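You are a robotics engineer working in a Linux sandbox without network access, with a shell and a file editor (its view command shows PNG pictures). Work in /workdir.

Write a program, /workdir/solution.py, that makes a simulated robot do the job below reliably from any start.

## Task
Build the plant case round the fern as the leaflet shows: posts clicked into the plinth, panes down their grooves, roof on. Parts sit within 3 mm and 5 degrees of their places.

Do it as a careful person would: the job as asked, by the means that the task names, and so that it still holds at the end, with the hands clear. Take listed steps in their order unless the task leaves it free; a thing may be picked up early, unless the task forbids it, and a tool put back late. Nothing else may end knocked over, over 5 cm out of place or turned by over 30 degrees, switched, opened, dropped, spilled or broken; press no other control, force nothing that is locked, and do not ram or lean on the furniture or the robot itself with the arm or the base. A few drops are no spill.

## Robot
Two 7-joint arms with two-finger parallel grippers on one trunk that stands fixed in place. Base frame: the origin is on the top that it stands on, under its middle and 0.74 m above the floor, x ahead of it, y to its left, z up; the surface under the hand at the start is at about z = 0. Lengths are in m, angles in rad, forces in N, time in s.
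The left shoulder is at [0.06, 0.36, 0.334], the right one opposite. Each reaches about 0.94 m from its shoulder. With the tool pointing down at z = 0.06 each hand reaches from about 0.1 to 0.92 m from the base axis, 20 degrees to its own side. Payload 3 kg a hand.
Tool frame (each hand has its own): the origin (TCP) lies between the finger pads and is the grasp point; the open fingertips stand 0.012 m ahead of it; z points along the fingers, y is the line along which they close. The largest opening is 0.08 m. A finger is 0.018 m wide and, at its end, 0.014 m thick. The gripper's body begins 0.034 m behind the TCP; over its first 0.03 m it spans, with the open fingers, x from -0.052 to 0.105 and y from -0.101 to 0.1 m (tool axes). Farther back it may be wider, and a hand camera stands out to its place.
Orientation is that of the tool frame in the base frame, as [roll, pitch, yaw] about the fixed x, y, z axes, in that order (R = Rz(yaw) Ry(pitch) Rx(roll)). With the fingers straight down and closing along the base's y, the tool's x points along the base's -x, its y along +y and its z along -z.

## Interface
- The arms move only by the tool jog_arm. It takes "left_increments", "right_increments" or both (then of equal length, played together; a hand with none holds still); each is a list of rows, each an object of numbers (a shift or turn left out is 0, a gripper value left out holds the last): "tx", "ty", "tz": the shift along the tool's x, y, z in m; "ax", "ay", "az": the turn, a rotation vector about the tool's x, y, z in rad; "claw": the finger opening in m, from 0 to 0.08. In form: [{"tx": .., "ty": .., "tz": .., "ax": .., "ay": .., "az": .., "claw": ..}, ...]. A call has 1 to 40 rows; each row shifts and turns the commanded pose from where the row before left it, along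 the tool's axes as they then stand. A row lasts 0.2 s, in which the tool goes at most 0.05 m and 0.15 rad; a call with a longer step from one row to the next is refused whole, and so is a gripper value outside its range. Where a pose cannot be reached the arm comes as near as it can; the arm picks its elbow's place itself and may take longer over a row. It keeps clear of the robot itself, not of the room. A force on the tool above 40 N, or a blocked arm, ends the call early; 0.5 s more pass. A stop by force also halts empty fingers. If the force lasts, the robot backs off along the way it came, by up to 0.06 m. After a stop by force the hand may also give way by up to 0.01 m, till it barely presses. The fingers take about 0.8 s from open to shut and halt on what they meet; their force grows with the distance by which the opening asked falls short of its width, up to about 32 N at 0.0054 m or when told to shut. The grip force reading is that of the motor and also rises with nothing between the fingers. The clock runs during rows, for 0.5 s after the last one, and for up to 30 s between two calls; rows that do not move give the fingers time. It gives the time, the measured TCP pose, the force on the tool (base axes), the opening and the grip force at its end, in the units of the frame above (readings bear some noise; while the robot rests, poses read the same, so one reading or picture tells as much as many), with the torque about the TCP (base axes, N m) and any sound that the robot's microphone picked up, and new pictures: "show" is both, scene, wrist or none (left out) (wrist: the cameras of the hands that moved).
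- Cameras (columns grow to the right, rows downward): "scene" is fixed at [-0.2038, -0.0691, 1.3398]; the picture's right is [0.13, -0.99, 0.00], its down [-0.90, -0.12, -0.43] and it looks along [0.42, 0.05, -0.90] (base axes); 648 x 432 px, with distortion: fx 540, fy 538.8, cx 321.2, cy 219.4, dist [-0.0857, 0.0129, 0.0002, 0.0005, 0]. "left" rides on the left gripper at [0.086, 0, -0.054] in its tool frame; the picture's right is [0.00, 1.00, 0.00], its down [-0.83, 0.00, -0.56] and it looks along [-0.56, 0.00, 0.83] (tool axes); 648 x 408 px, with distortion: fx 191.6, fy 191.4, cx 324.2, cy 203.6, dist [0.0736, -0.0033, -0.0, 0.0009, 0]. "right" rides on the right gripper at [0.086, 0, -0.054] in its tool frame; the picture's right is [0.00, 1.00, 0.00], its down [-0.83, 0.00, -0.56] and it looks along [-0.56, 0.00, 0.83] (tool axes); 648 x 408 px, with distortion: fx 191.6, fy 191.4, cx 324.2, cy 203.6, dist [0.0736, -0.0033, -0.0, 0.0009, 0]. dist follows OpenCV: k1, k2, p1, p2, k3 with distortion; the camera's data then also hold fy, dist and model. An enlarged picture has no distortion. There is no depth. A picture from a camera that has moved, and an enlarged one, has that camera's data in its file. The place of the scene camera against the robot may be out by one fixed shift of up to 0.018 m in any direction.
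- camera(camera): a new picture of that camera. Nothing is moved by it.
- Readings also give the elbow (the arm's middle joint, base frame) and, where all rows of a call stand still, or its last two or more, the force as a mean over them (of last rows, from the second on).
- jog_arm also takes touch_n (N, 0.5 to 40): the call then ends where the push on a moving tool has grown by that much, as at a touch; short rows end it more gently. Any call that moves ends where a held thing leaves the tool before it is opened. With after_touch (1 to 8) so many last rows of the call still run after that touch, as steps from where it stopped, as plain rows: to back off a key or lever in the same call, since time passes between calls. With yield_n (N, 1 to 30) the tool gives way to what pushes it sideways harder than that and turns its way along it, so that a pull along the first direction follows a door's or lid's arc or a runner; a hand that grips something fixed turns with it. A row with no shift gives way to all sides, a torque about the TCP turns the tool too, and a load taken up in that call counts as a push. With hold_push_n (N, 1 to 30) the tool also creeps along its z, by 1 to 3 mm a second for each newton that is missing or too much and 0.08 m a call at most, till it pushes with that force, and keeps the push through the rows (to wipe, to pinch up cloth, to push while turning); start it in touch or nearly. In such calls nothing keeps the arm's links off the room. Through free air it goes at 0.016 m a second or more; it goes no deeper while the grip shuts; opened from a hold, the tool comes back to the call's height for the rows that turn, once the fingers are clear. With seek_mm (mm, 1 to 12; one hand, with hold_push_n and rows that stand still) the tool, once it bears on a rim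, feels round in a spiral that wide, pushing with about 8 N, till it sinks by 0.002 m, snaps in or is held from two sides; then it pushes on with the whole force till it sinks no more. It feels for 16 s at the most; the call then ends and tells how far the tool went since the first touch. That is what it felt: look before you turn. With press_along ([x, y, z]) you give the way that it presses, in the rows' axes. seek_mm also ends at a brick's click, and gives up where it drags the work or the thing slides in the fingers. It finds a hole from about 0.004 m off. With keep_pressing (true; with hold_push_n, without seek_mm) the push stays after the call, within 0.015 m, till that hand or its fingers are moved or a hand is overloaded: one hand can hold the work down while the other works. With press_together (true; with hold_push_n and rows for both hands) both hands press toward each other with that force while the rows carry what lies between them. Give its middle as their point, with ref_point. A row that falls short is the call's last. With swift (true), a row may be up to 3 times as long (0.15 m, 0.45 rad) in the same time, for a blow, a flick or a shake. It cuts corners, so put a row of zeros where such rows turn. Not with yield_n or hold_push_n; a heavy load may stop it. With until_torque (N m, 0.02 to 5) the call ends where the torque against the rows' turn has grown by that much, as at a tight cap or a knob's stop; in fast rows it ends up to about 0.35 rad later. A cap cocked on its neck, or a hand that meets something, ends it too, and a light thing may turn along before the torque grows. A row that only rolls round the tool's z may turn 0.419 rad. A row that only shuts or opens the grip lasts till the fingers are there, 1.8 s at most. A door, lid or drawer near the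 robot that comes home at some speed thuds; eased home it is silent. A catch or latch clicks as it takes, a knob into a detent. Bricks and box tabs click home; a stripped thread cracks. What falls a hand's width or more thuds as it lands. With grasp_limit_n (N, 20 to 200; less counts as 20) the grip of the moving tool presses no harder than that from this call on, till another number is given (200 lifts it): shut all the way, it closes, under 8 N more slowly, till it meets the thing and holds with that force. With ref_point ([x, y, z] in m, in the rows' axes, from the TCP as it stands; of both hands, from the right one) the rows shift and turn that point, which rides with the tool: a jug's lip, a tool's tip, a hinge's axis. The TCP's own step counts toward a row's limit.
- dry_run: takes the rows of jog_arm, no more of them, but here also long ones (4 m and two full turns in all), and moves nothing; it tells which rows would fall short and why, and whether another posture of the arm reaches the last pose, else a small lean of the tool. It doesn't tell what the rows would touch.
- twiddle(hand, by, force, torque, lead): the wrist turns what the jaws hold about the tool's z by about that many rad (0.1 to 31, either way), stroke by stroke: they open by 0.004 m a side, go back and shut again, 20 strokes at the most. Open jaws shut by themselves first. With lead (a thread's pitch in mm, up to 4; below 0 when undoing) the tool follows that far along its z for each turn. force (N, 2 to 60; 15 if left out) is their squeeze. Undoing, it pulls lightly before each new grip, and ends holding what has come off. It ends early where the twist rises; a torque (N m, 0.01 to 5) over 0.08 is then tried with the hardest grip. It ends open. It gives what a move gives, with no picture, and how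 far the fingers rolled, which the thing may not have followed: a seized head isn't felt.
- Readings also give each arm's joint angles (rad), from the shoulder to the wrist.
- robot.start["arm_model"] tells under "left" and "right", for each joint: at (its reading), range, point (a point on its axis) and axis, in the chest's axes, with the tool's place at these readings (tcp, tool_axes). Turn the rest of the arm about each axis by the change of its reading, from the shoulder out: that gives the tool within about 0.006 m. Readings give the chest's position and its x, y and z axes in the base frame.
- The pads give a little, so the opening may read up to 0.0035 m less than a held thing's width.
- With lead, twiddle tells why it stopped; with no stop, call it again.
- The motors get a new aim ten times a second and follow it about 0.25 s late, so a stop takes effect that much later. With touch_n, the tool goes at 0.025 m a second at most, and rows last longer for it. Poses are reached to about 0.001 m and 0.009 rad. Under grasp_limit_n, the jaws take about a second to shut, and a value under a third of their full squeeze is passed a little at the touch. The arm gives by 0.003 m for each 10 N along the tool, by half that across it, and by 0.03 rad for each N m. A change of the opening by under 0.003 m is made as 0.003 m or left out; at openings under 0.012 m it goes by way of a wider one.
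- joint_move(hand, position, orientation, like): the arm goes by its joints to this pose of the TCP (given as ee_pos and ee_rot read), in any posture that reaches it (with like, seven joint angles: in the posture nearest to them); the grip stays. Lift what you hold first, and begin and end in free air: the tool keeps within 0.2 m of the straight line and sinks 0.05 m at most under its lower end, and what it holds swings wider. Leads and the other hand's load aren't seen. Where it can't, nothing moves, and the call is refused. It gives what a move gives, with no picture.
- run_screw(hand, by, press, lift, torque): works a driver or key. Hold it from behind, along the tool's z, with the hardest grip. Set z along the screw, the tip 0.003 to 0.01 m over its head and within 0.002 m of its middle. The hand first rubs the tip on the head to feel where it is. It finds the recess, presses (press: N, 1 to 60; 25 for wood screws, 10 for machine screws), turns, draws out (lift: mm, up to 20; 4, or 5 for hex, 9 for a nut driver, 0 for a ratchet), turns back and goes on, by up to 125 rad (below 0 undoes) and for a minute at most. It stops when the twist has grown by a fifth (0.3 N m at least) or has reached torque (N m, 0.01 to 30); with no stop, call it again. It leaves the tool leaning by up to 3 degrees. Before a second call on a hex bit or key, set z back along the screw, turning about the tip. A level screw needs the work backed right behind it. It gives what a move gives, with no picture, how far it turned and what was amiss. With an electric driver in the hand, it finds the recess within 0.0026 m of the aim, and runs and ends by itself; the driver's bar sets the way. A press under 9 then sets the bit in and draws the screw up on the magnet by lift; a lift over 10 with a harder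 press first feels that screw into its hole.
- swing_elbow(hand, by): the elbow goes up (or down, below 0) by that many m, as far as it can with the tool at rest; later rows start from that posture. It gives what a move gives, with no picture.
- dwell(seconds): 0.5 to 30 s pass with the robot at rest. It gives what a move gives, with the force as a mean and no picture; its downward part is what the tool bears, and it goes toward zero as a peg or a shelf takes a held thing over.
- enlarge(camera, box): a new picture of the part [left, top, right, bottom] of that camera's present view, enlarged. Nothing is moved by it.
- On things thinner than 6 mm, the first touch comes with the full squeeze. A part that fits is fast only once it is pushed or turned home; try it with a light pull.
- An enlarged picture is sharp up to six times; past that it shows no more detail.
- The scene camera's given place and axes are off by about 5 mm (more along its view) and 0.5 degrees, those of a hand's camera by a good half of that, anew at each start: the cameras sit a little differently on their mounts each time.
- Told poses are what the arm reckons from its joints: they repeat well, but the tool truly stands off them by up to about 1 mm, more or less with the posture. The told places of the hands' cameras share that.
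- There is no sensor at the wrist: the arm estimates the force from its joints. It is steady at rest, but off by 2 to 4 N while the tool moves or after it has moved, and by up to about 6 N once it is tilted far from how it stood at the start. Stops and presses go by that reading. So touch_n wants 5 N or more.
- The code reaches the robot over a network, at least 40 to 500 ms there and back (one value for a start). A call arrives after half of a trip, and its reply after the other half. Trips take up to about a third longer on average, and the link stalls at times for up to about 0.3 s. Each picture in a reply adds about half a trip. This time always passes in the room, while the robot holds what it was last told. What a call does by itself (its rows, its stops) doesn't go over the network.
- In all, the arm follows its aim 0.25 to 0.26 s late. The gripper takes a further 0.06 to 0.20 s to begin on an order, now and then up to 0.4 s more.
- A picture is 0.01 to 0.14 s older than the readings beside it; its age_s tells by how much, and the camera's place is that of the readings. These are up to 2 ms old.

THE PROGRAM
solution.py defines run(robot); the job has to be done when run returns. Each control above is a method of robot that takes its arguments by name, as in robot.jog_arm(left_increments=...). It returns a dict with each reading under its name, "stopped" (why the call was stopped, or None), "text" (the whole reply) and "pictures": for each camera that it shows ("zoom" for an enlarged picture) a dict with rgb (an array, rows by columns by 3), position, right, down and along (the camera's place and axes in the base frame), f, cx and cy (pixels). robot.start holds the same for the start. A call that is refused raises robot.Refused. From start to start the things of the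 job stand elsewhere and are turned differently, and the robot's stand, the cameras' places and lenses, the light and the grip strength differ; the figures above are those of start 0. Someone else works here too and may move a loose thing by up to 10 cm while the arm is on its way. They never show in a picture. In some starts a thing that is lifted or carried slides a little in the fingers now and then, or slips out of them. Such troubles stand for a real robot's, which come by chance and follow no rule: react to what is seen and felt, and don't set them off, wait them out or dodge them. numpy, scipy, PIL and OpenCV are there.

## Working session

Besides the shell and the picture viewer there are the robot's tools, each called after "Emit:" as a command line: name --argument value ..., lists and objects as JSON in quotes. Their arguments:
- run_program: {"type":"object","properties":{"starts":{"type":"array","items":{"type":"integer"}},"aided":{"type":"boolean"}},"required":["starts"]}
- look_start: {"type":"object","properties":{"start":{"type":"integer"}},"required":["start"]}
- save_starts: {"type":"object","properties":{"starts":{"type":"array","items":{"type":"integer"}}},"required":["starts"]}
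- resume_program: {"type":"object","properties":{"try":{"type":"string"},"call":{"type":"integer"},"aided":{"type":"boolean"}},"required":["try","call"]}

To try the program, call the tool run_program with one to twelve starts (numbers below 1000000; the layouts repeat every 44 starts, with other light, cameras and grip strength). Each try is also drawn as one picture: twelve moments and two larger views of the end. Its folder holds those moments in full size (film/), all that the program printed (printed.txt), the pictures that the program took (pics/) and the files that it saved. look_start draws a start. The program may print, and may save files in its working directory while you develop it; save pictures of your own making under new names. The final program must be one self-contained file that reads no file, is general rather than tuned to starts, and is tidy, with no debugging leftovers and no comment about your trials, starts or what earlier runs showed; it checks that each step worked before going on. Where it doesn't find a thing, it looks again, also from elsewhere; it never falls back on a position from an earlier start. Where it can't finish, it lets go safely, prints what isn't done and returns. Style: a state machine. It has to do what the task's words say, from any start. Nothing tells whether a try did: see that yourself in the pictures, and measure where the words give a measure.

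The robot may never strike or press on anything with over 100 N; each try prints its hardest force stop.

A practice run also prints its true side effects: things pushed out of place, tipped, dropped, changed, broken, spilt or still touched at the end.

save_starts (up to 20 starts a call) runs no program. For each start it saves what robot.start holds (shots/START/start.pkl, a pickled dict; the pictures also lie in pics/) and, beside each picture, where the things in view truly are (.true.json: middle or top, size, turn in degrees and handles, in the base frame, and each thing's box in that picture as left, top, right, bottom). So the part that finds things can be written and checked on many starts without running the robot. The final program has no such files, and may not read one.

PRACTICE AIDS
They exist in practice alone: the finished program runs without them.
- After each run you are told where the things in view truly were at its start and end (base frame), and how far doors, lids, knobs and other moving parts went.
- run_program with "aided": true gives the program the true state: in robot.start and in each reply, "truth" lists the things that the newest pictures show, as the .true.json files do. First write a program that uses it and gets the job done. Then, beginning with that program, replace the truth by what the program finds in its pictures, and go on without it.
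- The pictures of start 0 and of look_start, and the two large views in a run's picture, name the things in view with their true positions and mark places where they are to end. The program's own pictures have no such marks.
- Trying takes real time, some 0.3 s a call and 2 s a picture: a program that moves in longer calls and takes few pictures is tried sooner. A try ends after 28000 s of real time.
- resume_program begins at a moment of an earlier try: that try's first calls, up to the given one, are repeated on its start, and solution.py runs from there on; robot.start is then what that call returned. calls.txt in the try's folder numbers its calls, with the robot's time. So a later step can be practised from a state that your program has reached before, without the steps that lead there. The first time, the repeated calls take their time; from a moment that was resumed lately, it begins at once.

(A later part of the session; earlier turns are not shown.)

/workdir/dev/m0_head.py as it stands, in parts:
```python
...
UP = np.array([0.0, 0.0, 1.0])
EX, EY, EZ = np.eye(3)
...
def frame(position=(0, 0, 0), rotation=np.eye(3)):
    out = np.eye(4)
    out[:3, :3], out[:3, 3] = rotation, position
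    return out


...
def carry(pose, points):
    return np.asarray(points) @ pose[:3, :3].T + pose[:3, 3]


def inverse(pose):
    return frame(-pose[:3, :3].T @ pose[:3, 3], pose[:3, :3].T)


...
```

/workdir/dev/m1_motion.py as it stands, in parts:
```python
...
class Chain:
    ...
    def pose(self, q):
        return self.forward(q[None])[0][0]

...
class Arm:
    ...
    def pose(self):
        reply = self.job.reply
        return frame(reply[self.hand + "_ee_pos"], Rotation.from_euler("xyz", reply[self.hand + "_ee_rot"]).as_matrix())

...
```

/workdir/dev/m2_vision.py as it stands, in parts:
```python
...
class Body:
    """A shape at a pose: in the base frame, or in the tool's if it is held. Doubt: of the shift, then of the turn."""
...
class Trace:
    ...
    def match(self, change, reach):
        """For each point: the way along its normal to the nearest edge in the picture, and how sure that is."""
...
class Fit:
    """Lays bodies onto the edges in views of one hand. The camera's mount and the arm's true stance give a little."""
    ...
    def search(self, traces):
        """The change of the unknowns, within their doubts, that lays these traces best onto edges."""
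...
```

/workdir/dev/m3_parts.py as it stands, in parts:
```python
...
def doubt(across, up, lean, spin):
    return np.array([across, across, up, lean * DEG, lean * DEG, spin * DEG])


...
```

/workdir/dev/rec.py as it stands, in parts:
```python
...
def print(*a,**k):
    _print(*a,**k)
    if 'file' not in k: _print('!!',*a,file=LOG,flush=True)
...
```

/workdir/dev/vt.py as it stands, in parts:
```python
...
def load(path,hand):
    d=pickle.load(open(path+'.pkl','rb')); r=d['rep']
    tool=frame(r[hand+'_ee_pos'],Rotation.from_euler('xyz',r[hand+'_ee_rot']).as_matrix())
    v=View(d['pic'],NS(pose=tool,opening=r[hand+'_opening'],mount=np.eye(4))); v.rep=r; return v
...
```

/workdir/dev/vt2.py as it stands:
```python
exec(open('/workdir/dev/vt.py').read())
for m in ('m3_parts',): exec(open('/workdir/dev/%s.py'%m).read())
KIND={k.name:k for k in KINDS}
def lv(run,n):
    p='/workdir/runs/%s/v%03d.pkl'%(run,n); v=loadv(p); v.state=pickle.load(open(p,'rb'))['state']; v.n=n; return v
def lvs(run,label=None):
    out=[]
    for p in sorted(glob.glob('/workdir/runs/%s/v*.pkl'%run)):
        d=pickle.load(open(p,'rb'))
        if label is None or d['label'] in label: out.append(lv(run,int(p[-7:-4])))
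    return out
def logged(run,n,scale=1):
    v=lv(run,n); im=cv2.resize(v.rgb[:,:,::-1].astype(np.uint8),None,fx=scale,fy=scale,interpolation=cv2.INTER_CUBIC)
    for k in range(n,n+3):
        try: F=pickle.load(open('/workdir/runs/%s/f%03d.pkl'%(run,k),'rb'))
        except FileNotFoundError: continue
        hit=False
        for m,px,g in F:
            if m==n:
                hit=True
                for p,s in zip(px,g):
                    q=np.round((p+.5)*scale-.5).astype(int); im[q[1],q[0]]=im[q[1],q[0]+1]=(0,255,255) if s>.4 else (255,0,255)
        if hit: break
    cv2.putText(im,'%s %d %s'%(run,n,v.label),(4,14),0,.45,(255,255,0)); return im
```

```bash
cd /workdir && cat > /tmp/a.py <<'E'
exec(open('/workdir/dev/vt2.py').read())
def FIT(f): return f
import time
for run in ('034_start19','034_start22','034_start31','034_start32'):
    for v in lvs(run,('regrip',)):
        d=pickle.load(open('/workdir/runs/%s/v%03d.pkl'%(run,v.n),'rb')); n,pose,_=v.state['part']; k=KIND[n]
        t=min((t for t in d['rep']['truth'] if t['name']==n),key=lambda t:np.linalg.norm(t['centre']-pose[:3,3]-UP*.065))
        if t['tilt']>5: continue
        true=carry(inverse(pose),t['centre'])[0]; t0=time.time()
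        B=[Body(k.shape,pose@frame(EX*s),doubt(.0024,.0009,.7,1)) for s in np.arange(-.064,.065,.008)]
        for b in B: Fit([v],[b]).run()
        x=np.array([(inverse(pose)@b.pose)[0,3] for b in B]); su=np.array([b.support for b in B]); se=np.array([b.seen for b in B])
        out=[]
        for c in (0.2,0.35):
            e=se*(su-c); i=e.argmax(); far=np.abs(x-x[i])>.01; out.append('%.0f (%.1f vs %.1f at %.0f)'%(x[i]*1000,e[i],e[far].max(),x[far][e[far].argmax()]*1000))
        print(run,v.n,'true %.0f'%(true*1000),'sup %.0f'%(x[su.argmax()]*1000),out,'%.1fs'%(time.time()-t0))
E
python3 /tmp/a.py; cat > /tmp/b.py <<'E'
import glob,re,collections,numpy as np
D=collections.defaultdict(list)
for run in sorted(glob.glob('/workdir/runs/0[23][2-9]_*')):
    kind=None; g=None
    for l in open(run+'/log.txt'):
        m=re.search(r'# sight <([a-z ]+) ',l)
        if m: kind=m.group(1)
        m=re.match(r'(\d+) (\w+) jo. .* o ([\d.]+) (.*)',l)
        if not m: continue
        st,o=m.group(2),float(m.group(3))
        if st=='take' and 'touch_n' not in l and g is None and kind: g=o; lo=hi=o; continue
        if g is not None:
            if st in('release','recover','approach','survey','lay_aside','give_up','regrip','sight'):
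                D[kind].append((round((lo-g)*1000,1),round((hi-g)*1000,1),g,run[14:]+':'+m.group(1))); g=None
            else: lo=min(lo,o); hi=max(hi,o)
for k,v in D.items(): print(k,len(v),[x for x in sorted(v) if -0.5*x[2]*1000<x[0]<-0.7],'hi',sorted(v,key=lambda x:-x[1])[:2])
E
python3 /tmp/b.py
```

```text
034_start19 179 true 38 sup 38 ['38 (9.0 vs 6.0 at 56)', '38 (5.8 vs 2.7 at 56)'] 1.2s
034_start22 213 true -21 sup -48 ['-20 (6.6 vs 4.8 at -64)', '-20 (4.3 vs 3.3 at -56)'] 0.9s
034_start22 215 true 27 sup 28 ['28 (6.8 vs 3.4 at 38)', '28 (4.1 vs 1.4 at -48)'] 0.9s
034_start22 217 true 0 sup -48 ['0 (6.9 vs 4.0 at -64)', '0 (4.5 vs 2.6 at -48)'] 0.9s
034_start22 438 true 40 sup 35 ['35 (6.3 vs 4.3 at 47)', '35 (4.1 vs 1.6 at 47)'] 0.9s
034_start22 440 true 8 sup -40 ['11 (3.9 vs 3.6 at 63)', '63 (1.5 vs 1.5 at 11)'] 0.9s
034_start22 442 true 0 sup -48 ['0 (3.6 vs 2.5 at 63)', '-48 (1.2 vs 0.8 at 0)'] 0.8s
034_start31 253 true -26 sup -40 ['-26 (6.8 vs 6.4 at -64)', '-26 (4.8 vs 4.6 at -64)'] 1.0s
034_start31 255 true 14 sup -40 ['14 (7.6 vs 4.8 at -48)', '14 (4.8 vs 3.0 at -40)'] 1.0s
034_start31 257 true -0 sup -40 ['-0 (6.0 vs 3.9 at -64)', '-0 (3.6 vs 2.0 at -64)'] 1.0s
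034_start31 304 true -37 sup -48 ['-64 (9.5 vs 8.8 at -48)', '-64 (7.1 vs 6.8 at -48)'] 0.9s
034_start31 306 true 3 sup -40 ['4 (7.0 vs 5.9 at -56)', '4 (4.4 vs 3.9 at -48)'] 0.9s
034_start31 308 true -1 sup -40 ['-0 (6.6 vs 4.8 at -64)', '-0 (4.1 vs 3.1 at -64)'] 0.9s
034_start31 379 true -31 sup -48 ['-31 (9.1 vs 8.0 at -64)', '-31 (6.5 vs 5.7 at -64)'] 1.0s
034_start31 381 true -1 sup -1 ['-1 (9.2 vs 4.9 at 15)', '-1 (6.0 vs 2.1 at -40)'] 1.0s
034_start31 383 true -0 sup 0 ['0 (6.1 vs 3.1 at 56)', '0 (3.2 vs 1.5 at -40)'] 1.0s
034_start31 431 true 39 sup 39 ['39 (8.4 vs 5.3 at 26)', '39 (5.6 vs 2.5 at 26)'] 0.9s
034_start31 433 true -0 sup -1 ['-0 (6.0 vs 3.0 at -40)', '-0 (3.1 vs 1.5 at -40)'] 1.0s
034_start31 435 true 0 sup 0 ['0 (5.7 vs 2.9 at -40)', '0 (3.1 vs 1.5 at -40)'] 1.0s
034_start32 184 true 35 sup 33 ['33 (5.0 vs 3.4 at -31)', '33 (2.5 vs 0.9 at -40)'] 1.0s
034_start32 236 true -25 sup -40 ['-25 (6.3 vs 4.6 at -64)', '-25 (3.8 vs 3.0 at -64)'] 1.0s
034_start32 238 true 16 sup 16 ['16 (7.3 vs 3.8 at 3)', '16 (4.8 vs 1.4 at -40)'] 1.0s
034_start32 240 true 0 sup -40 ['-1 (6.4 vs 4.1 at -64)', '-1 (3.7 vs 2.4 at -64)'] 1.0s
long pane 78 [] hi [(0.0, 0.0, 0.0041, '022_start37:192'), (0.0, 0.0, 0.0041, '022_start37:225')]
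short pane 66 [] hi [(0.0, 0.8, 0.0033, '024_start4:356'), (0.0, 0.8, 0.0033, '025_start4:337')]
roof 33 [] hi [(0.0, 0.6, 0.0215, '024_start3:290'), (0.0, 0.5, 0.0216, '024_start1:343')]
post 204 [] hi [(-17.9, 16.2, 0.0179, '028_start29:64'), (-17.9, 16.2, 0.0179, '029_start29:120')]
fern 65 [(-23.4, 0.0, 0.0545, '028_start23:45'), (-16.8, 0.0, 0.0545, '029_start27:44'), (-6.8, 0.0, 0.0538, '034_start22:54'), (-6.3, 0.0, 0.0546, '029_start18:43')] hi [(0.0, 0.0, 0.054, '024_start0:52'), (0.0, 0.0, 0.0498, '024_start1:40')]
```

```bash
cd /workdir && ls && ls dev tools && cat build.sh && wc -l dev/m*.py dev/rec.py
```

```text
__pycache__
bak
build.sh
dev
pics
runs
shots
solution.py
start0
tools
view
dev:
base.py
ex1.py
ex2.py
ex3.py
ex4.py
ex5.py
ex6.py
ex7.py
ex8.py
exjob.py
fake.py
fake2.py
fake3.py
kin0.py
m0_head.py
m1_motion.py
m2_vision.py
m2b_find.py
m3_parts.py
m4_job.py
mounts.pkl
rec.py
t_all.py
t_aside.py
t_fern.py
t_fern2.py
t_leaf.py
t_model.py
t_pane.py
t_peg.py
t_plan.py
t_post.py
t_ref.py
t_roof.py
t_surv.py
t_surv2.py
t_surv3.py
t_x.py
t_y.py
vt.py
vt2.py

tools:
chk.py
ed.py
found.py
held.py
lg.py
mont.py
ov.py
slides.py
summ.py
summ2.py
sup.py
tries.py
#!/bin/bash
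# build.sh dev [RUN CALL] -> solution.py with recorder (resuming from a snapshot) ; build.sh final -> tidy
cd /workdir
if [ "$1" = final ]; then
  cat dev/m0_head.py dev/m1_motion.py dev/m2_vision.py dev/m2b_find.py dev/m3_parts.py dev/m4_job.py | python3 tools/strip.py > solution.py
else
  cat dev/m0_head.py dev/m1_motion.py dev/m2_vision.py dev/m2b_find.py dev/m3_parts.py dev/m4_job.py dev/rec.py > solution.py
  [ -n "$2" ] && echo "RESUME=('$2',$3)" >> solution.py
fi
python3 -m py_compile solution.py && wc -l solution.py
    88 dev/m0_head.py
   358 dev/m1_motion.py
   370 dev/m2_vision.py
   147 dev/m2b_find.py
   253 dev/m3_parts.py
   722 dev/m4_job.py
   102 dev/rec.py
  2040 total
```

```bash
cd /workdir && cat dev/m4_job.py | sed -n 1,420p
```

```text
# ---------------------------------------------------------------- the job

STATIONS = [((0.34, 0.33, 0.34), 22), ((0.46, 0.25, 0.36), 38), ((0.33, 0.06, 0.34), 15)]     # left hand: place, tilt
NEAR_STATION = ((0.25, 0.2, 0.34), 45)      # sees the bench beside the robot's foot
UNKNOWN = [block(frame([0.36, 0, 0]), (0.2, 0.55), 0.24)]
HOVER = 0.004           # a part is lined up this far over its seat's mouth
TIGHT = -0.004          # the least room for a short move; the balls round the hand are a little generous
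FEELS = [(0, 0), (0, 0), (1, 0), (-1, 0), (0, 1), (0, -1), (2, 0), (-2, 0), (1, 1), (-1, -1), (1, -1), (-1, 1)]     # mm
MOST_TROUBLES = 12      # with one part


def leaflet_blocks(x, y, half):
    """Steps that cover the leaflet, which leans back from its foot at x."""
    return [block(frame([x + 0.1 + LEAFLET_SLOPE * low, y, 0]), (0.11, half), low + 0.03) for low in np.arange(0, 0.26, 0.03)]


def corner_blocks(x, y):
    """The two walls, the tall plant and the tools on the left, by the middle of the row of panes in that corner."""
    return [block(frame([x + 0.81, 0, 0]), (0.5, 2), 2), block(frame([0, y - 0.8, 0]), (2, 0.5), 2),
            block(frame([x + 0.247, y + 0.86, 0]), (0, 0), 0.6, radius=0.125), block(frame([x - 0.1, y + 1.14, 0]), (0.5, 0.3), 0.1)]


class Job:
    """The state machine: each state is a method that returns the next one."""

    def __init__(self, robot):
        self.robot, self.reply = robot, robot.start
        self.arms = [Arm(self, hand) for hand in ("left", "right")]
        self.columns = [arm.chain.column for arm in self.arms]
        self.eyes = {arm: View(robot.start["pictures"][arm.hand], arm) for arm in self.arms}
        self.leaflet, self.corner = leaflet_blocks(0.49, 0, 0.3), corner_blocks(0.355, -0.225)      # the nearest they may be
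        self.plinth = None
        self.loose, self.built, self.racks, self.boards, self.calibrated = [], [], [], [], []
        self.arm = self.part = self.grip = None
        self.seating = True
        self.troubles = self.misses = 0
        self.tried = Counter()      # for each arm and grip, what counts against it for the present part
        self.fast = False           # the held part has snapped into its seat, or sticks there
        self.slipped = False        # it has slipped from its grip
        self.surveyed = False       # the plinth has been looked for since the part was taken
        self.case_views = []        # of the plinth, taken for a part that hides it
        self.random = np.random.default_rng(0)

    def run(self):
        state = self.begin
        while state:
            try:
                state = state()
            except (Trouble, self.robot.Refused) as trouble:
                print("%s: %s" % (state.__name__, trouble))
                self.troubles += 1
                state = self.recover if self.troubles < MOST_TROUBLES else self.give_up

    # ------------------------------------------------------------ helpers

    def call(self, name, **arguments):
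        reply = getattr(self.robot, name)(**arguments)
        self.reply = {**self.reply, **reply}
        if "snap" in (reply.get("heard") or "") and self.holds() and self.part.kind is POST:
            self.fast = True
        if "left the tool" in (reply.get("stopped") or ""):
            self.slipped = True
        return reply

    def again(self, why, state):
        """Goes back to a state that needs no new look round, unless that has been done too often."""
        if self.troubles + 1 >= MOST_TROUBLES:
            raise Trouble(why)
        print(why)
        self.troubles += 1
        return state

    @property
    def room(self):
        return self.leaflet + self.corner + CAMERA_MAST + [BEHIND]

    def other(self, arm):
        return self.arms[arm is self.arms[0]]

    def open_seats(self, kind):
        return [seat for seat in kind.seats if not any(part.seat is seat for part in self.built)]

    def room_built(self, margin=0.0):
        return [one for part in self.built for one in room_taken(part.kind, self.plinth.pose @ part.seat, margin)]

    def obstacles(self, without=None):
        if self.plinth is None:
            return self.room + UNKNOWN
        blocks = self.room + self.racks + [block(self.plinth.pose, PLINTH_HALF, PLINTH_TOP)] + self.room_built()
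        return blocks + [one for part in self.loose if part is not without for one in room_taken(part.kind, part.pose)]

    def go(self, arm, posture, blocks):
        """One arm works at a time; the other waits high up."""
        idle = self.other(arm)
        if np.abs(idle.posture - PARKED).max() > 0.15:
            idle.travel(PARKED, blocks)
        arm.travel(posture, blocks)

    def look(self, arm, points=None):
        """A new picture from the hand's camera, enlarged to show the points."""
        if points is not None:
            eye = self.eyes[arm]
            pixels = eye.pixels(carry(inverse(arm.pose @ inverse(eye.tool) @ eye.camera), points))
            low, high = np.clip(pixels.min(0), 0, eye.size), np.clip(pixels.max(0), 0, eye.size)
            share = max(1 / 6, ((high - low + 16) / eye.size).max())
            if share < 0.85:
                corner = np.clip((low + high - share * eye.size) / 2, 0, (1 - share) * eye.size)
                box = np.r_[corner, corner + share * eye.size].astype(int).tolist()
                return View(self.call("enlarge", camera=arm.hand, box=box)["pictures"]["zoom"], arm)
        return View(self.call("camera", camera=arm.hand)["pictures"][arm.hand], arm)

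    def look_aslant(self, shifts, points):
        """A view from the first of these places near by that has room, if any has. The hand comes back."""
        arm, start = self.arm, self.arm.aim
        rooms = np.minimum([arm.room_along([shifted(start, shift)], self.obstacles()) for shift in shifts], 0.02)
        if rooms.max() < 0:
            return []
        arm.move(shifted(start, shifts[rooms.argmax()]), touch_n=12)
        view = self.look(arm, points)
        arm.move(start)
        return [view]

    def case(self, spread, pose=None):
        """The plinth with what is built on it, as one body that stands level."""
        shape = plinth_shape()
        for part in self.built:
            shape.add(part.shape, part.seat, edges=part.kind is POST)
        pose = self.plinth.pose if pose is None else pose
        return Body(shape, upright(pose[:3, 3], yaw_of(pose)), doubt(spread, 0.0005, 0.15, spread * 500))

    def case_corners(self):
        top = POST_HEIGHT if len(self.built) > 1 else PLINTH_TOP
        return carry(self.plinth.pose, [(*np.multiply(PLINTH_HALF, corner), z) for corner in CORNERS for z in (0, top)])

    def floor_under(self, poses, balls, without):
        """For a part at these poses: the height of the one level surface that is under it (or nan), and the room round it."""
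        points = np.array([carry(pose, balls) for pose in poses])
        edge = block_distance(points, self.boards) if len(self.boards) == len(BOARD_BEYOND) else 0 * points[..., 0]
        floor = np.where(edge.min(1) > 0.018, 0, np.where(edge.max(1) < -0.008, BOARD, np.nan))
        return floor, block_distance(points, self.obstacles(without) + self.columns).min(1)

    def free_places(self, kind, rest, balls, grip):
        """Some poses in which a part, resting in this way, has a level piece of the bench or of a board to itself."""
        poses = [upright((x, y, 0), yaw * DEG) @ rest
                 for x, y, yaw in product(np.arange(0.14, 0.48, 0.03), np.arange(-0.45, 0.46, 0.03), range(0, 360, 45))]
        floor, room = self.floor_under(poses, balls, self.part)
        free = [shifted(poses[k], UP * floor[k]) for k in self.random.permutation(len(poses)) if floor[k] >= 0 and room[k] > 0.035]
        blocks = self.obstacles(self.part) + self.columns + [ROUND_MAST]
        return list(islice((pose for pose in free if Part(kind, pose).has_room_for(grip, blocks)), 24))

    def bed_down(self, part):
        """Puts right what is known of a lying post without a picture."""
        if part.kind is POST and part.lies:
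            (floor,), (room,) = self.floor_under([part.pose], POST.balls, part)
            part.flat = abs(part.middle[2] - 0.009 - floor) < 0.008 and room > 0.008 and abs(part.pose[2, 2]) < 0.14
            part.square_up()

    def holds(self):
        if self.part is None or not self.part.held or self.slipped:
            return False
        return max(0.4 * self.grip.width, self.grip.width - 0.008) < self.arm.opening < self.grip.width + 0.007

    # ------------------------------------------------------------ looking round

    def begin(self):
        for arm in self.arms:
            arm.move(frame([0.43, arm.pose[1, 3], 0.38], arm.aim[:3, :3]), 0.04)
        return self.survey

    def survey(self):
        """Looks over the bench from several places, and finds the plinth and the parts that are still to go in."""
        views, blocks = [], self.room + UNKNOWN
        for arm in self.arms:
            if arm is self.arm and self.holds():
                continue
            for (x, y, z), tilt in STATIONS + [NEAR_STATION] * bool(self.troubles):
                elsewhere = self.random.uniform(-1, 1, 3) * [0.04, 0.06, 0.01] * bool(self.troubles)
                place = [x, y if arm.hand == "left" else -y, z] + elsewhere
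                ways = [[hand_down(place, yaw * DEG, tilt * DEG)] for yaw in (0, -20, 20)]
                with suppress(NoWay):
                    self.go(arm, arm.choose(ways, blocks, np.array([0, 1, 1]))[1], blocks)
                    views.append(self.look(arm))
        if len(views) < 2:
            raise Trouble("the arms cannot look round")
        survey = Survey(views)
        if self.plinth is None:
            self.find_leaflet(survey)
        self.find_case(survey)
        if self.holds():
            self.surveyed = True
            return self.carry_over
        if len(self.calibrated) < len(self.arms):
            self.find_parts(survey)
            for arm in self.arms[::-1]:
                if arm not in self.calibrated:
                    self.calibrate(arm)
            survey = Survey(views)
        self.find_parts(survey)
        if any(map(self.missing, KINDS)) and not self.troubles:
            raise Trouble("some part is not to be seen")
        return self.approach

    def find_leaflet(self, survey):
        nearby = [block(frame(), (0.44, 1), 1)] + [block(frame([0, y, 0]), (1, 0.4), 1) for y in (-0.6, 0.6)]
        score, pose = survey.find(LEAFLET_MARKS, [frame()], taken=nearby)[0]
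        if score > 0.6:
            poses = [shifted(pose, EY * y) for y in np.arange(-0.1, 0.1, CELL)]
            pose = max(poses, key=lambda pose: survey.score(LEAFLET_ENDS, pose))
            self.leaflet = leaflet_blocks(pose[0, 3], pose[1, 3], LEAFLET_HALF + 0.02)

    def find_case(self, survey):
        """Finds the plinth by its own marks and those of what stands on it."""
        standing = [part for part in self.built if part.kind in (FERN, POST)]
        marks = np.vstack([PLINTH_MARKS] + [np.c_[carry(part.seat, part.kind.marks[:, :3]), part.kind.marks[:, 3:] * [1, 0.3]]
                                            for part in standing])
        if self.plinth is None:
            poses = [survey.find(marks, turned(frame(), 180, 3))[0][1]]
        else:
            rests = [upright((0, 0, 0), yaw_of(self.plinth.pose) + twist * DEG) for twist in range(-60, 61, 3)]
            poses = [self.plinth.pose, survey.find(marks, rests)[0][1]]
        cases = [self.case(0.003, pose) for pose in poses]
        for case in cases:
            Fit(survey.nearest_views(case.pose[:3, 3]), [case]).run()
            TRACE('case', case, survey.score(marks, case.pose))
        case = max(cases, key=lambda case: case.support)
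        if case.support < 0.15:
            raise Trouble("the plinth is not to be seen")
        self.plinth = Body(plinth_shape(), upright(case.pose[:3, 3] * [1, 1, 0], yaw_of(case.pose)))

    def missing(self, kind):
        return len(self.open_seats(kind)) - sum(part.kind is kind for part in self.loose)

    def find_parts(self, survey):
        """Colours tell where a part may be, and its edges whether it is there. Fallen parts are sought last."""
        self.built = [part for part in self.built
                      if part.kind is not FERN or survey.score(FERN.marks, self.plinth.pose @ part.seat) > 0.15]
        self.loose, taken = [], self.room_built(0.004) + self.leaflet[:1]
        for fallen, kinds in product((False, True), ([ROOF], [POST], PANES, [FERN])):
            ranked = []
            for kind in filter(self.missing, kinds):
                count = self.missing(kind) + 2 * len(kinds) + 7 * fallen
                for score, pose in survey.find(kind.marks, kind.falls if fallen else kind.rests, count, taken):
                    if score > 0.4:
                        part = Part(kind, pose)
                        part.locate(survey.nearest_views(part.middle), part.guesses(), scales=(0.8,))
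                        TRACE('found', score, part)
                        ranked.append((score * part.support, part))
            for merit, part in sorted(ranked, key=lambda pair: -pair[0]):
                overlap = (block_distance(carry(part.pose, part.kind.balls), taken) < 0.004).mean()
                least = part.kind.least_merit * (0.7 if fallen and self.arm else 1)
                if self.missing(part.kind) and merit > least and (part.kind is ROOF or overlap < 0.1):
                    self.loose.append(part)
                    taken = taken + room_taken(part.kind, part.pose, 0.004)
        if not self.built:
            self.racks = [block(part.pose, *RACKS[part.kind]) for part in self.loose if part.kind in RACKS]
            rows = {beyond: [part for part in self.loose if part.kind in kinds] for kinds, beyond in BOARD_BEYOND.items()}
            self.boards = [board_under(row, beyond) for beyond, row in rows.items() if len(row) > 2]
            if len(rows[BOARD_BEYOND[PANES]]) > 2:
                self.corner = corner_blocks(*np.median([part.middle[:2] for part in rows[BOARD_BEYOND[PANES]]], 0))
        for part in self.loose:
            self.bed_down(part)

    def calibrate(self, arm):
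        """Rolls the hand over the plinth: the three views tell how the camera truly sits on it."""
        above = self.plinth.pose[:3, 3] + UP * 0.15
        ways = [[hand_down(above, (middle + roll) * DEG) for roll in (110, 0, -110)] for middle in range(-60, 61, 30)]
        self.go(arm, arm.choose(ways, self.obstacles())[1], self.obstacles())
        views = [self.look(arm, self.case_corners())]
        for _ in range(2):
            arm.move(arm.aim @ upright((0, 0, 0), -110 * DEG))
            views.append(self.look(arm, self.case_corners()))
        for spread in (0.005, 0.002):
            case = self.case(spread)
            arm.mount = arm.mount @ Fit(views, [case], mount_doubt=MOUNT_UNKNOWN * spread / 0.005).run().mount_change
            self.plinth.pose = case.pose
        TRACE('calibrated', arm.hand, case, arm.mount)
        if case.support < 0.3:
            arm.mount = np.eye(4)
            raise Trouble("the plinth is not where it was seen")
        self.calibrated.append(arm)

    # ------------------------------------------------------------ taking a part

    def asides(self, kind):
        """Where a part may be laid for a new grip: the fern on the plinth, a post on a free piece of the bench."""
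        if kind is FERN:
            return [self.plinth.pose @ upright((0.062 * a, -0.048 * b, PLINTH_TOP + 0.0275), b * 90 * DEG) @ frame(rotation=LYING)
                    for a, b in CORNERS]
        return self.free_places(kind, frame([-POST_HEIGHT / 2, 0, 0.009], LYING), kind.balls, FLAT_GRIP)

    def plan(self, kind, parts, grips, targets, rise):
        """The cheapest arm, part, grip and way with which one of the parts gets to one of the targets."""
        for how in (dict(tries=16), dict(tries=64, room=-0.001)):
            least, best = np.inf, None
            for grip, arm in product(grips, self.arms):
                cost = grip.cost + self.tried[arm, grip]
                if cost < least and any(part.has_room_for(grip, self.obstacles(part) + self.columns) for part in parts):
                    cost += best_way(arm, kind, grip.pose, targets, self.obstacles(parts[0]), rise, near=HOME, **how).cost
                    for part in parts:
                        if cost < least:
                            way = best_way(arm, kind, grip.open_pose, [part.pose], self.obstacles(part), **how)
                            if cost + way.cost < least:
                                least, best = cost + way.cost, (arm, part, grip, way)
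            if best:
                TRACE('plan', kind.name, best[0].hand, least, best[2].pose)
                return best
        return None

    def plan_seating(self, kind, parts):
        return self.plan(kind, parts, kind.grips, [self.plinth.pose @ seat for seat in self.open_seats(kind)], kind.rise)

    def plan_taking(self, kind, parts):
        """A plan to seat one of the parts or, failing that, to lay one aside."""
        plan = self.plan_seating(kind, [part for part in parts if part.flat or not (kind is POST and part.lies)])
        self.seating = plan is not None
        return plan or parts and kind.spare_grips and self.plan(kind, parts, kind.spare_grips, self.asides(kind), LIFT)

    def approach(self):
        """Brings the hand up to the next part; one that lies, or is astray on the plinth, comes first if it can."""
        kind = next((kind for kind in KINDS if self.open_seats(kind)), None)
        if kind is None:
            return self.finish
        parts = [part for part in self.loose if part.kind is kind]
        if not parts:
            raise Trouble("no %s is to be seen" % kind.name)
        astray = [part for part in parts if part.lies or np.linalg.norm((part.pose - self.plinth.pose)[:2, 3]) < 0.125]
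        plan = self.plan_taking(kind, astray) or self.plan_taking(kind, [part for part in parts if part not in astray])
        if not plan:
            self.tried.clear()
            self.part = next((part for part in parts if part.lies), None)
            if self.part:
                return self.push
            raise Trouble("no arm can take the %s" % kind.name)
        self.arm, self.part, self.grip, way = plan
        self.part.pose = way.pose
        self.tried[self.arm, self.grip] += 1.5
        self.arm.grip(kind.opening)
        try:
            self.go(self.arm, way.posture, self.obstacles())
        except NoWay as trouble:
            self.tried[self.arm, self.grip] = np.inf
            return self.again(str(trouble), self.approach)
        return self.sight

    def pushes(self, part, blocks):
        """Ways, backwards, in which the shut fingers push a lying part, and nothing else, to where a grip has room."""
        balls, own = carry(part.pose, part.kind.balls), room_taken(part.kind, part.pose)
        least = [min(block_distance(balls, [one]).min(), 0.012) - 0.008 for one in blocks]
        for heading, length in product(range(0, 360, 20), (0.06, 0.1, 0.14)):
            way, across = turn(UP * heading * DEG).T[:2]
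            swept = balls + np.linspace(0, length, 9)[:, None, None] * way
            moved = Part(part.kind, shifted(part.pose, length * way))
            if (any(block_distance(swept, [one]).min() < room for one, room in zip(blocks, least))
                    or not any(moved.has_room_for(grip, blocks) for grip in part.kind.spare_grips[:6])):
                continue
            for share in (0, -0.4, 0.4):
                line = part.middle + share * np.ptp(balls @ across) * across - np.arange(0, 0.15, 0.002)[:, None] * way
                touch = line[block_distance(line, own) < 0.009][-1] + UP * 0.012
                for yaw, tilt in product(range(0, 360, 30), (0, 25, -25, 50, -50)):
                    start = hand_down(touch - 0.009 * way, yaw * DEG, tilt * DEG)
                    end = shifted(start, (length + 0.009) * way)
                    if hand_fits(start, 0, blocks + own) and hand_fits(end, 0, blocks):
                        yield [shifted(end, UP * 0.07), end, start, shifted(start, UP * 0.07)]

    def push(self):
        """Pushes a lying part out of a place in which no grip has room."""
        part, boards = self.part, [board[:6] + [0, BOARD] for board in self.boards]
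        ways = list(self.pushes(part, self.obstacles(part) + self.columns + boards))
        ways = [ways[k] for k in self.random.permutation(len(ways))[:60]]
        choices = [(arm, *arm.postures(ways, self.obstacles(part), 0.0, room=-0.001)) for arm in self.arms if ways]
        if not any(np.isfinite(costs).any() for _, costs, _ in choices):
            raise Trouble("no arm can take the %s" % part.kind.name)
        self.arm, costs, postures = min(choices, key=lambda choice: choice[1].min())
        _, end, start, _ = ways[costs.argmin()]
        self.arm.grip(0.0)
        self.go(self.arm, postures[costs.argmin()], self.obstacles())
        if self.arm.move(start, 0.01, touch_n=6):
            self.arm.move(end, 0.005, touch_n=8)
            self.arm.move(shifted(self.arm.aim, 0.01 * unit((start - end)[:3, 3]) + UP * 0.01))
        self.part = None
        raise Trouble("the %s lay too tight for a grip" % part.kind.name)

    def sight(self):
        """Measures the part from close by, till the hand stands right before it."""
        arm, part, kind = self.arm, self.part, self.part.kind
        others = [other for other in self.loose if other is not part]
        sides = [arm.aim[:3, :3] @ [0, side * 0.05, -0.02] for side in (-1, 1)]
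        aslant = self.look_aslant(sides, part.surroundings) if kind in PANES or part.lies else []
        for attempt in range(4):
            views = aslant + [self.look(arm, part.surroundings)]
            part.locate(views, [part.pose] if attempt else part.guesses(), others)
            self.bed_down(part)
            TRACE('sight', part)
            if part.support < (0.24 if kind is POST and part.lies else 0.3):
                raise Trouble("the %s is not where it was seen" % kind.name)
            tool = part.pose @ self.grip.open_pose
            distance, angle = gap(arm.pose, standoff(tool))
            if angle > 45 * DEG or arm.room_along([standoff(tool), tool], self.obstacles(part)) < TIGHT:
                return self.again("the %s has to be taken in another way" % kind.name, self.approach)
            if not arm.move(standoff(tool), touch_n=10):
                raise Trouble("the hand met something before the %s" % kind.name)
            if distance < 0.006 and angle < 6 * DEG:
                break
        return self.take

    def take(self):
        """Closes the fingers on the part and lifts it, unless it stands in a seat already."""
        arm, part, kind = self.arm, self.part, self.part.kind
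        tool = part.pose @ self.grip.open_pose
        if not any(arm.move(tool, 0.01, touch_n=8) for _ in range(2)):
            if self.seating or gap(arm.pose, tool)[0] > 0.01:       # a shallow grip will do for laying it aside
                raise Trouble("the hand met something at the %s" % kind.name)
            arm.lift(0.001)
        if abs(arm.grip(0.0, self.grip.squeeze) - self.grip.width) > min(0.003, 0.6 * self.grip.width):
            raise Trouble("the fingers did not close on the %s" % kind.name)
        if part in self.loose:
            self.loose.remove(part)
            part.origin = part.pose
```

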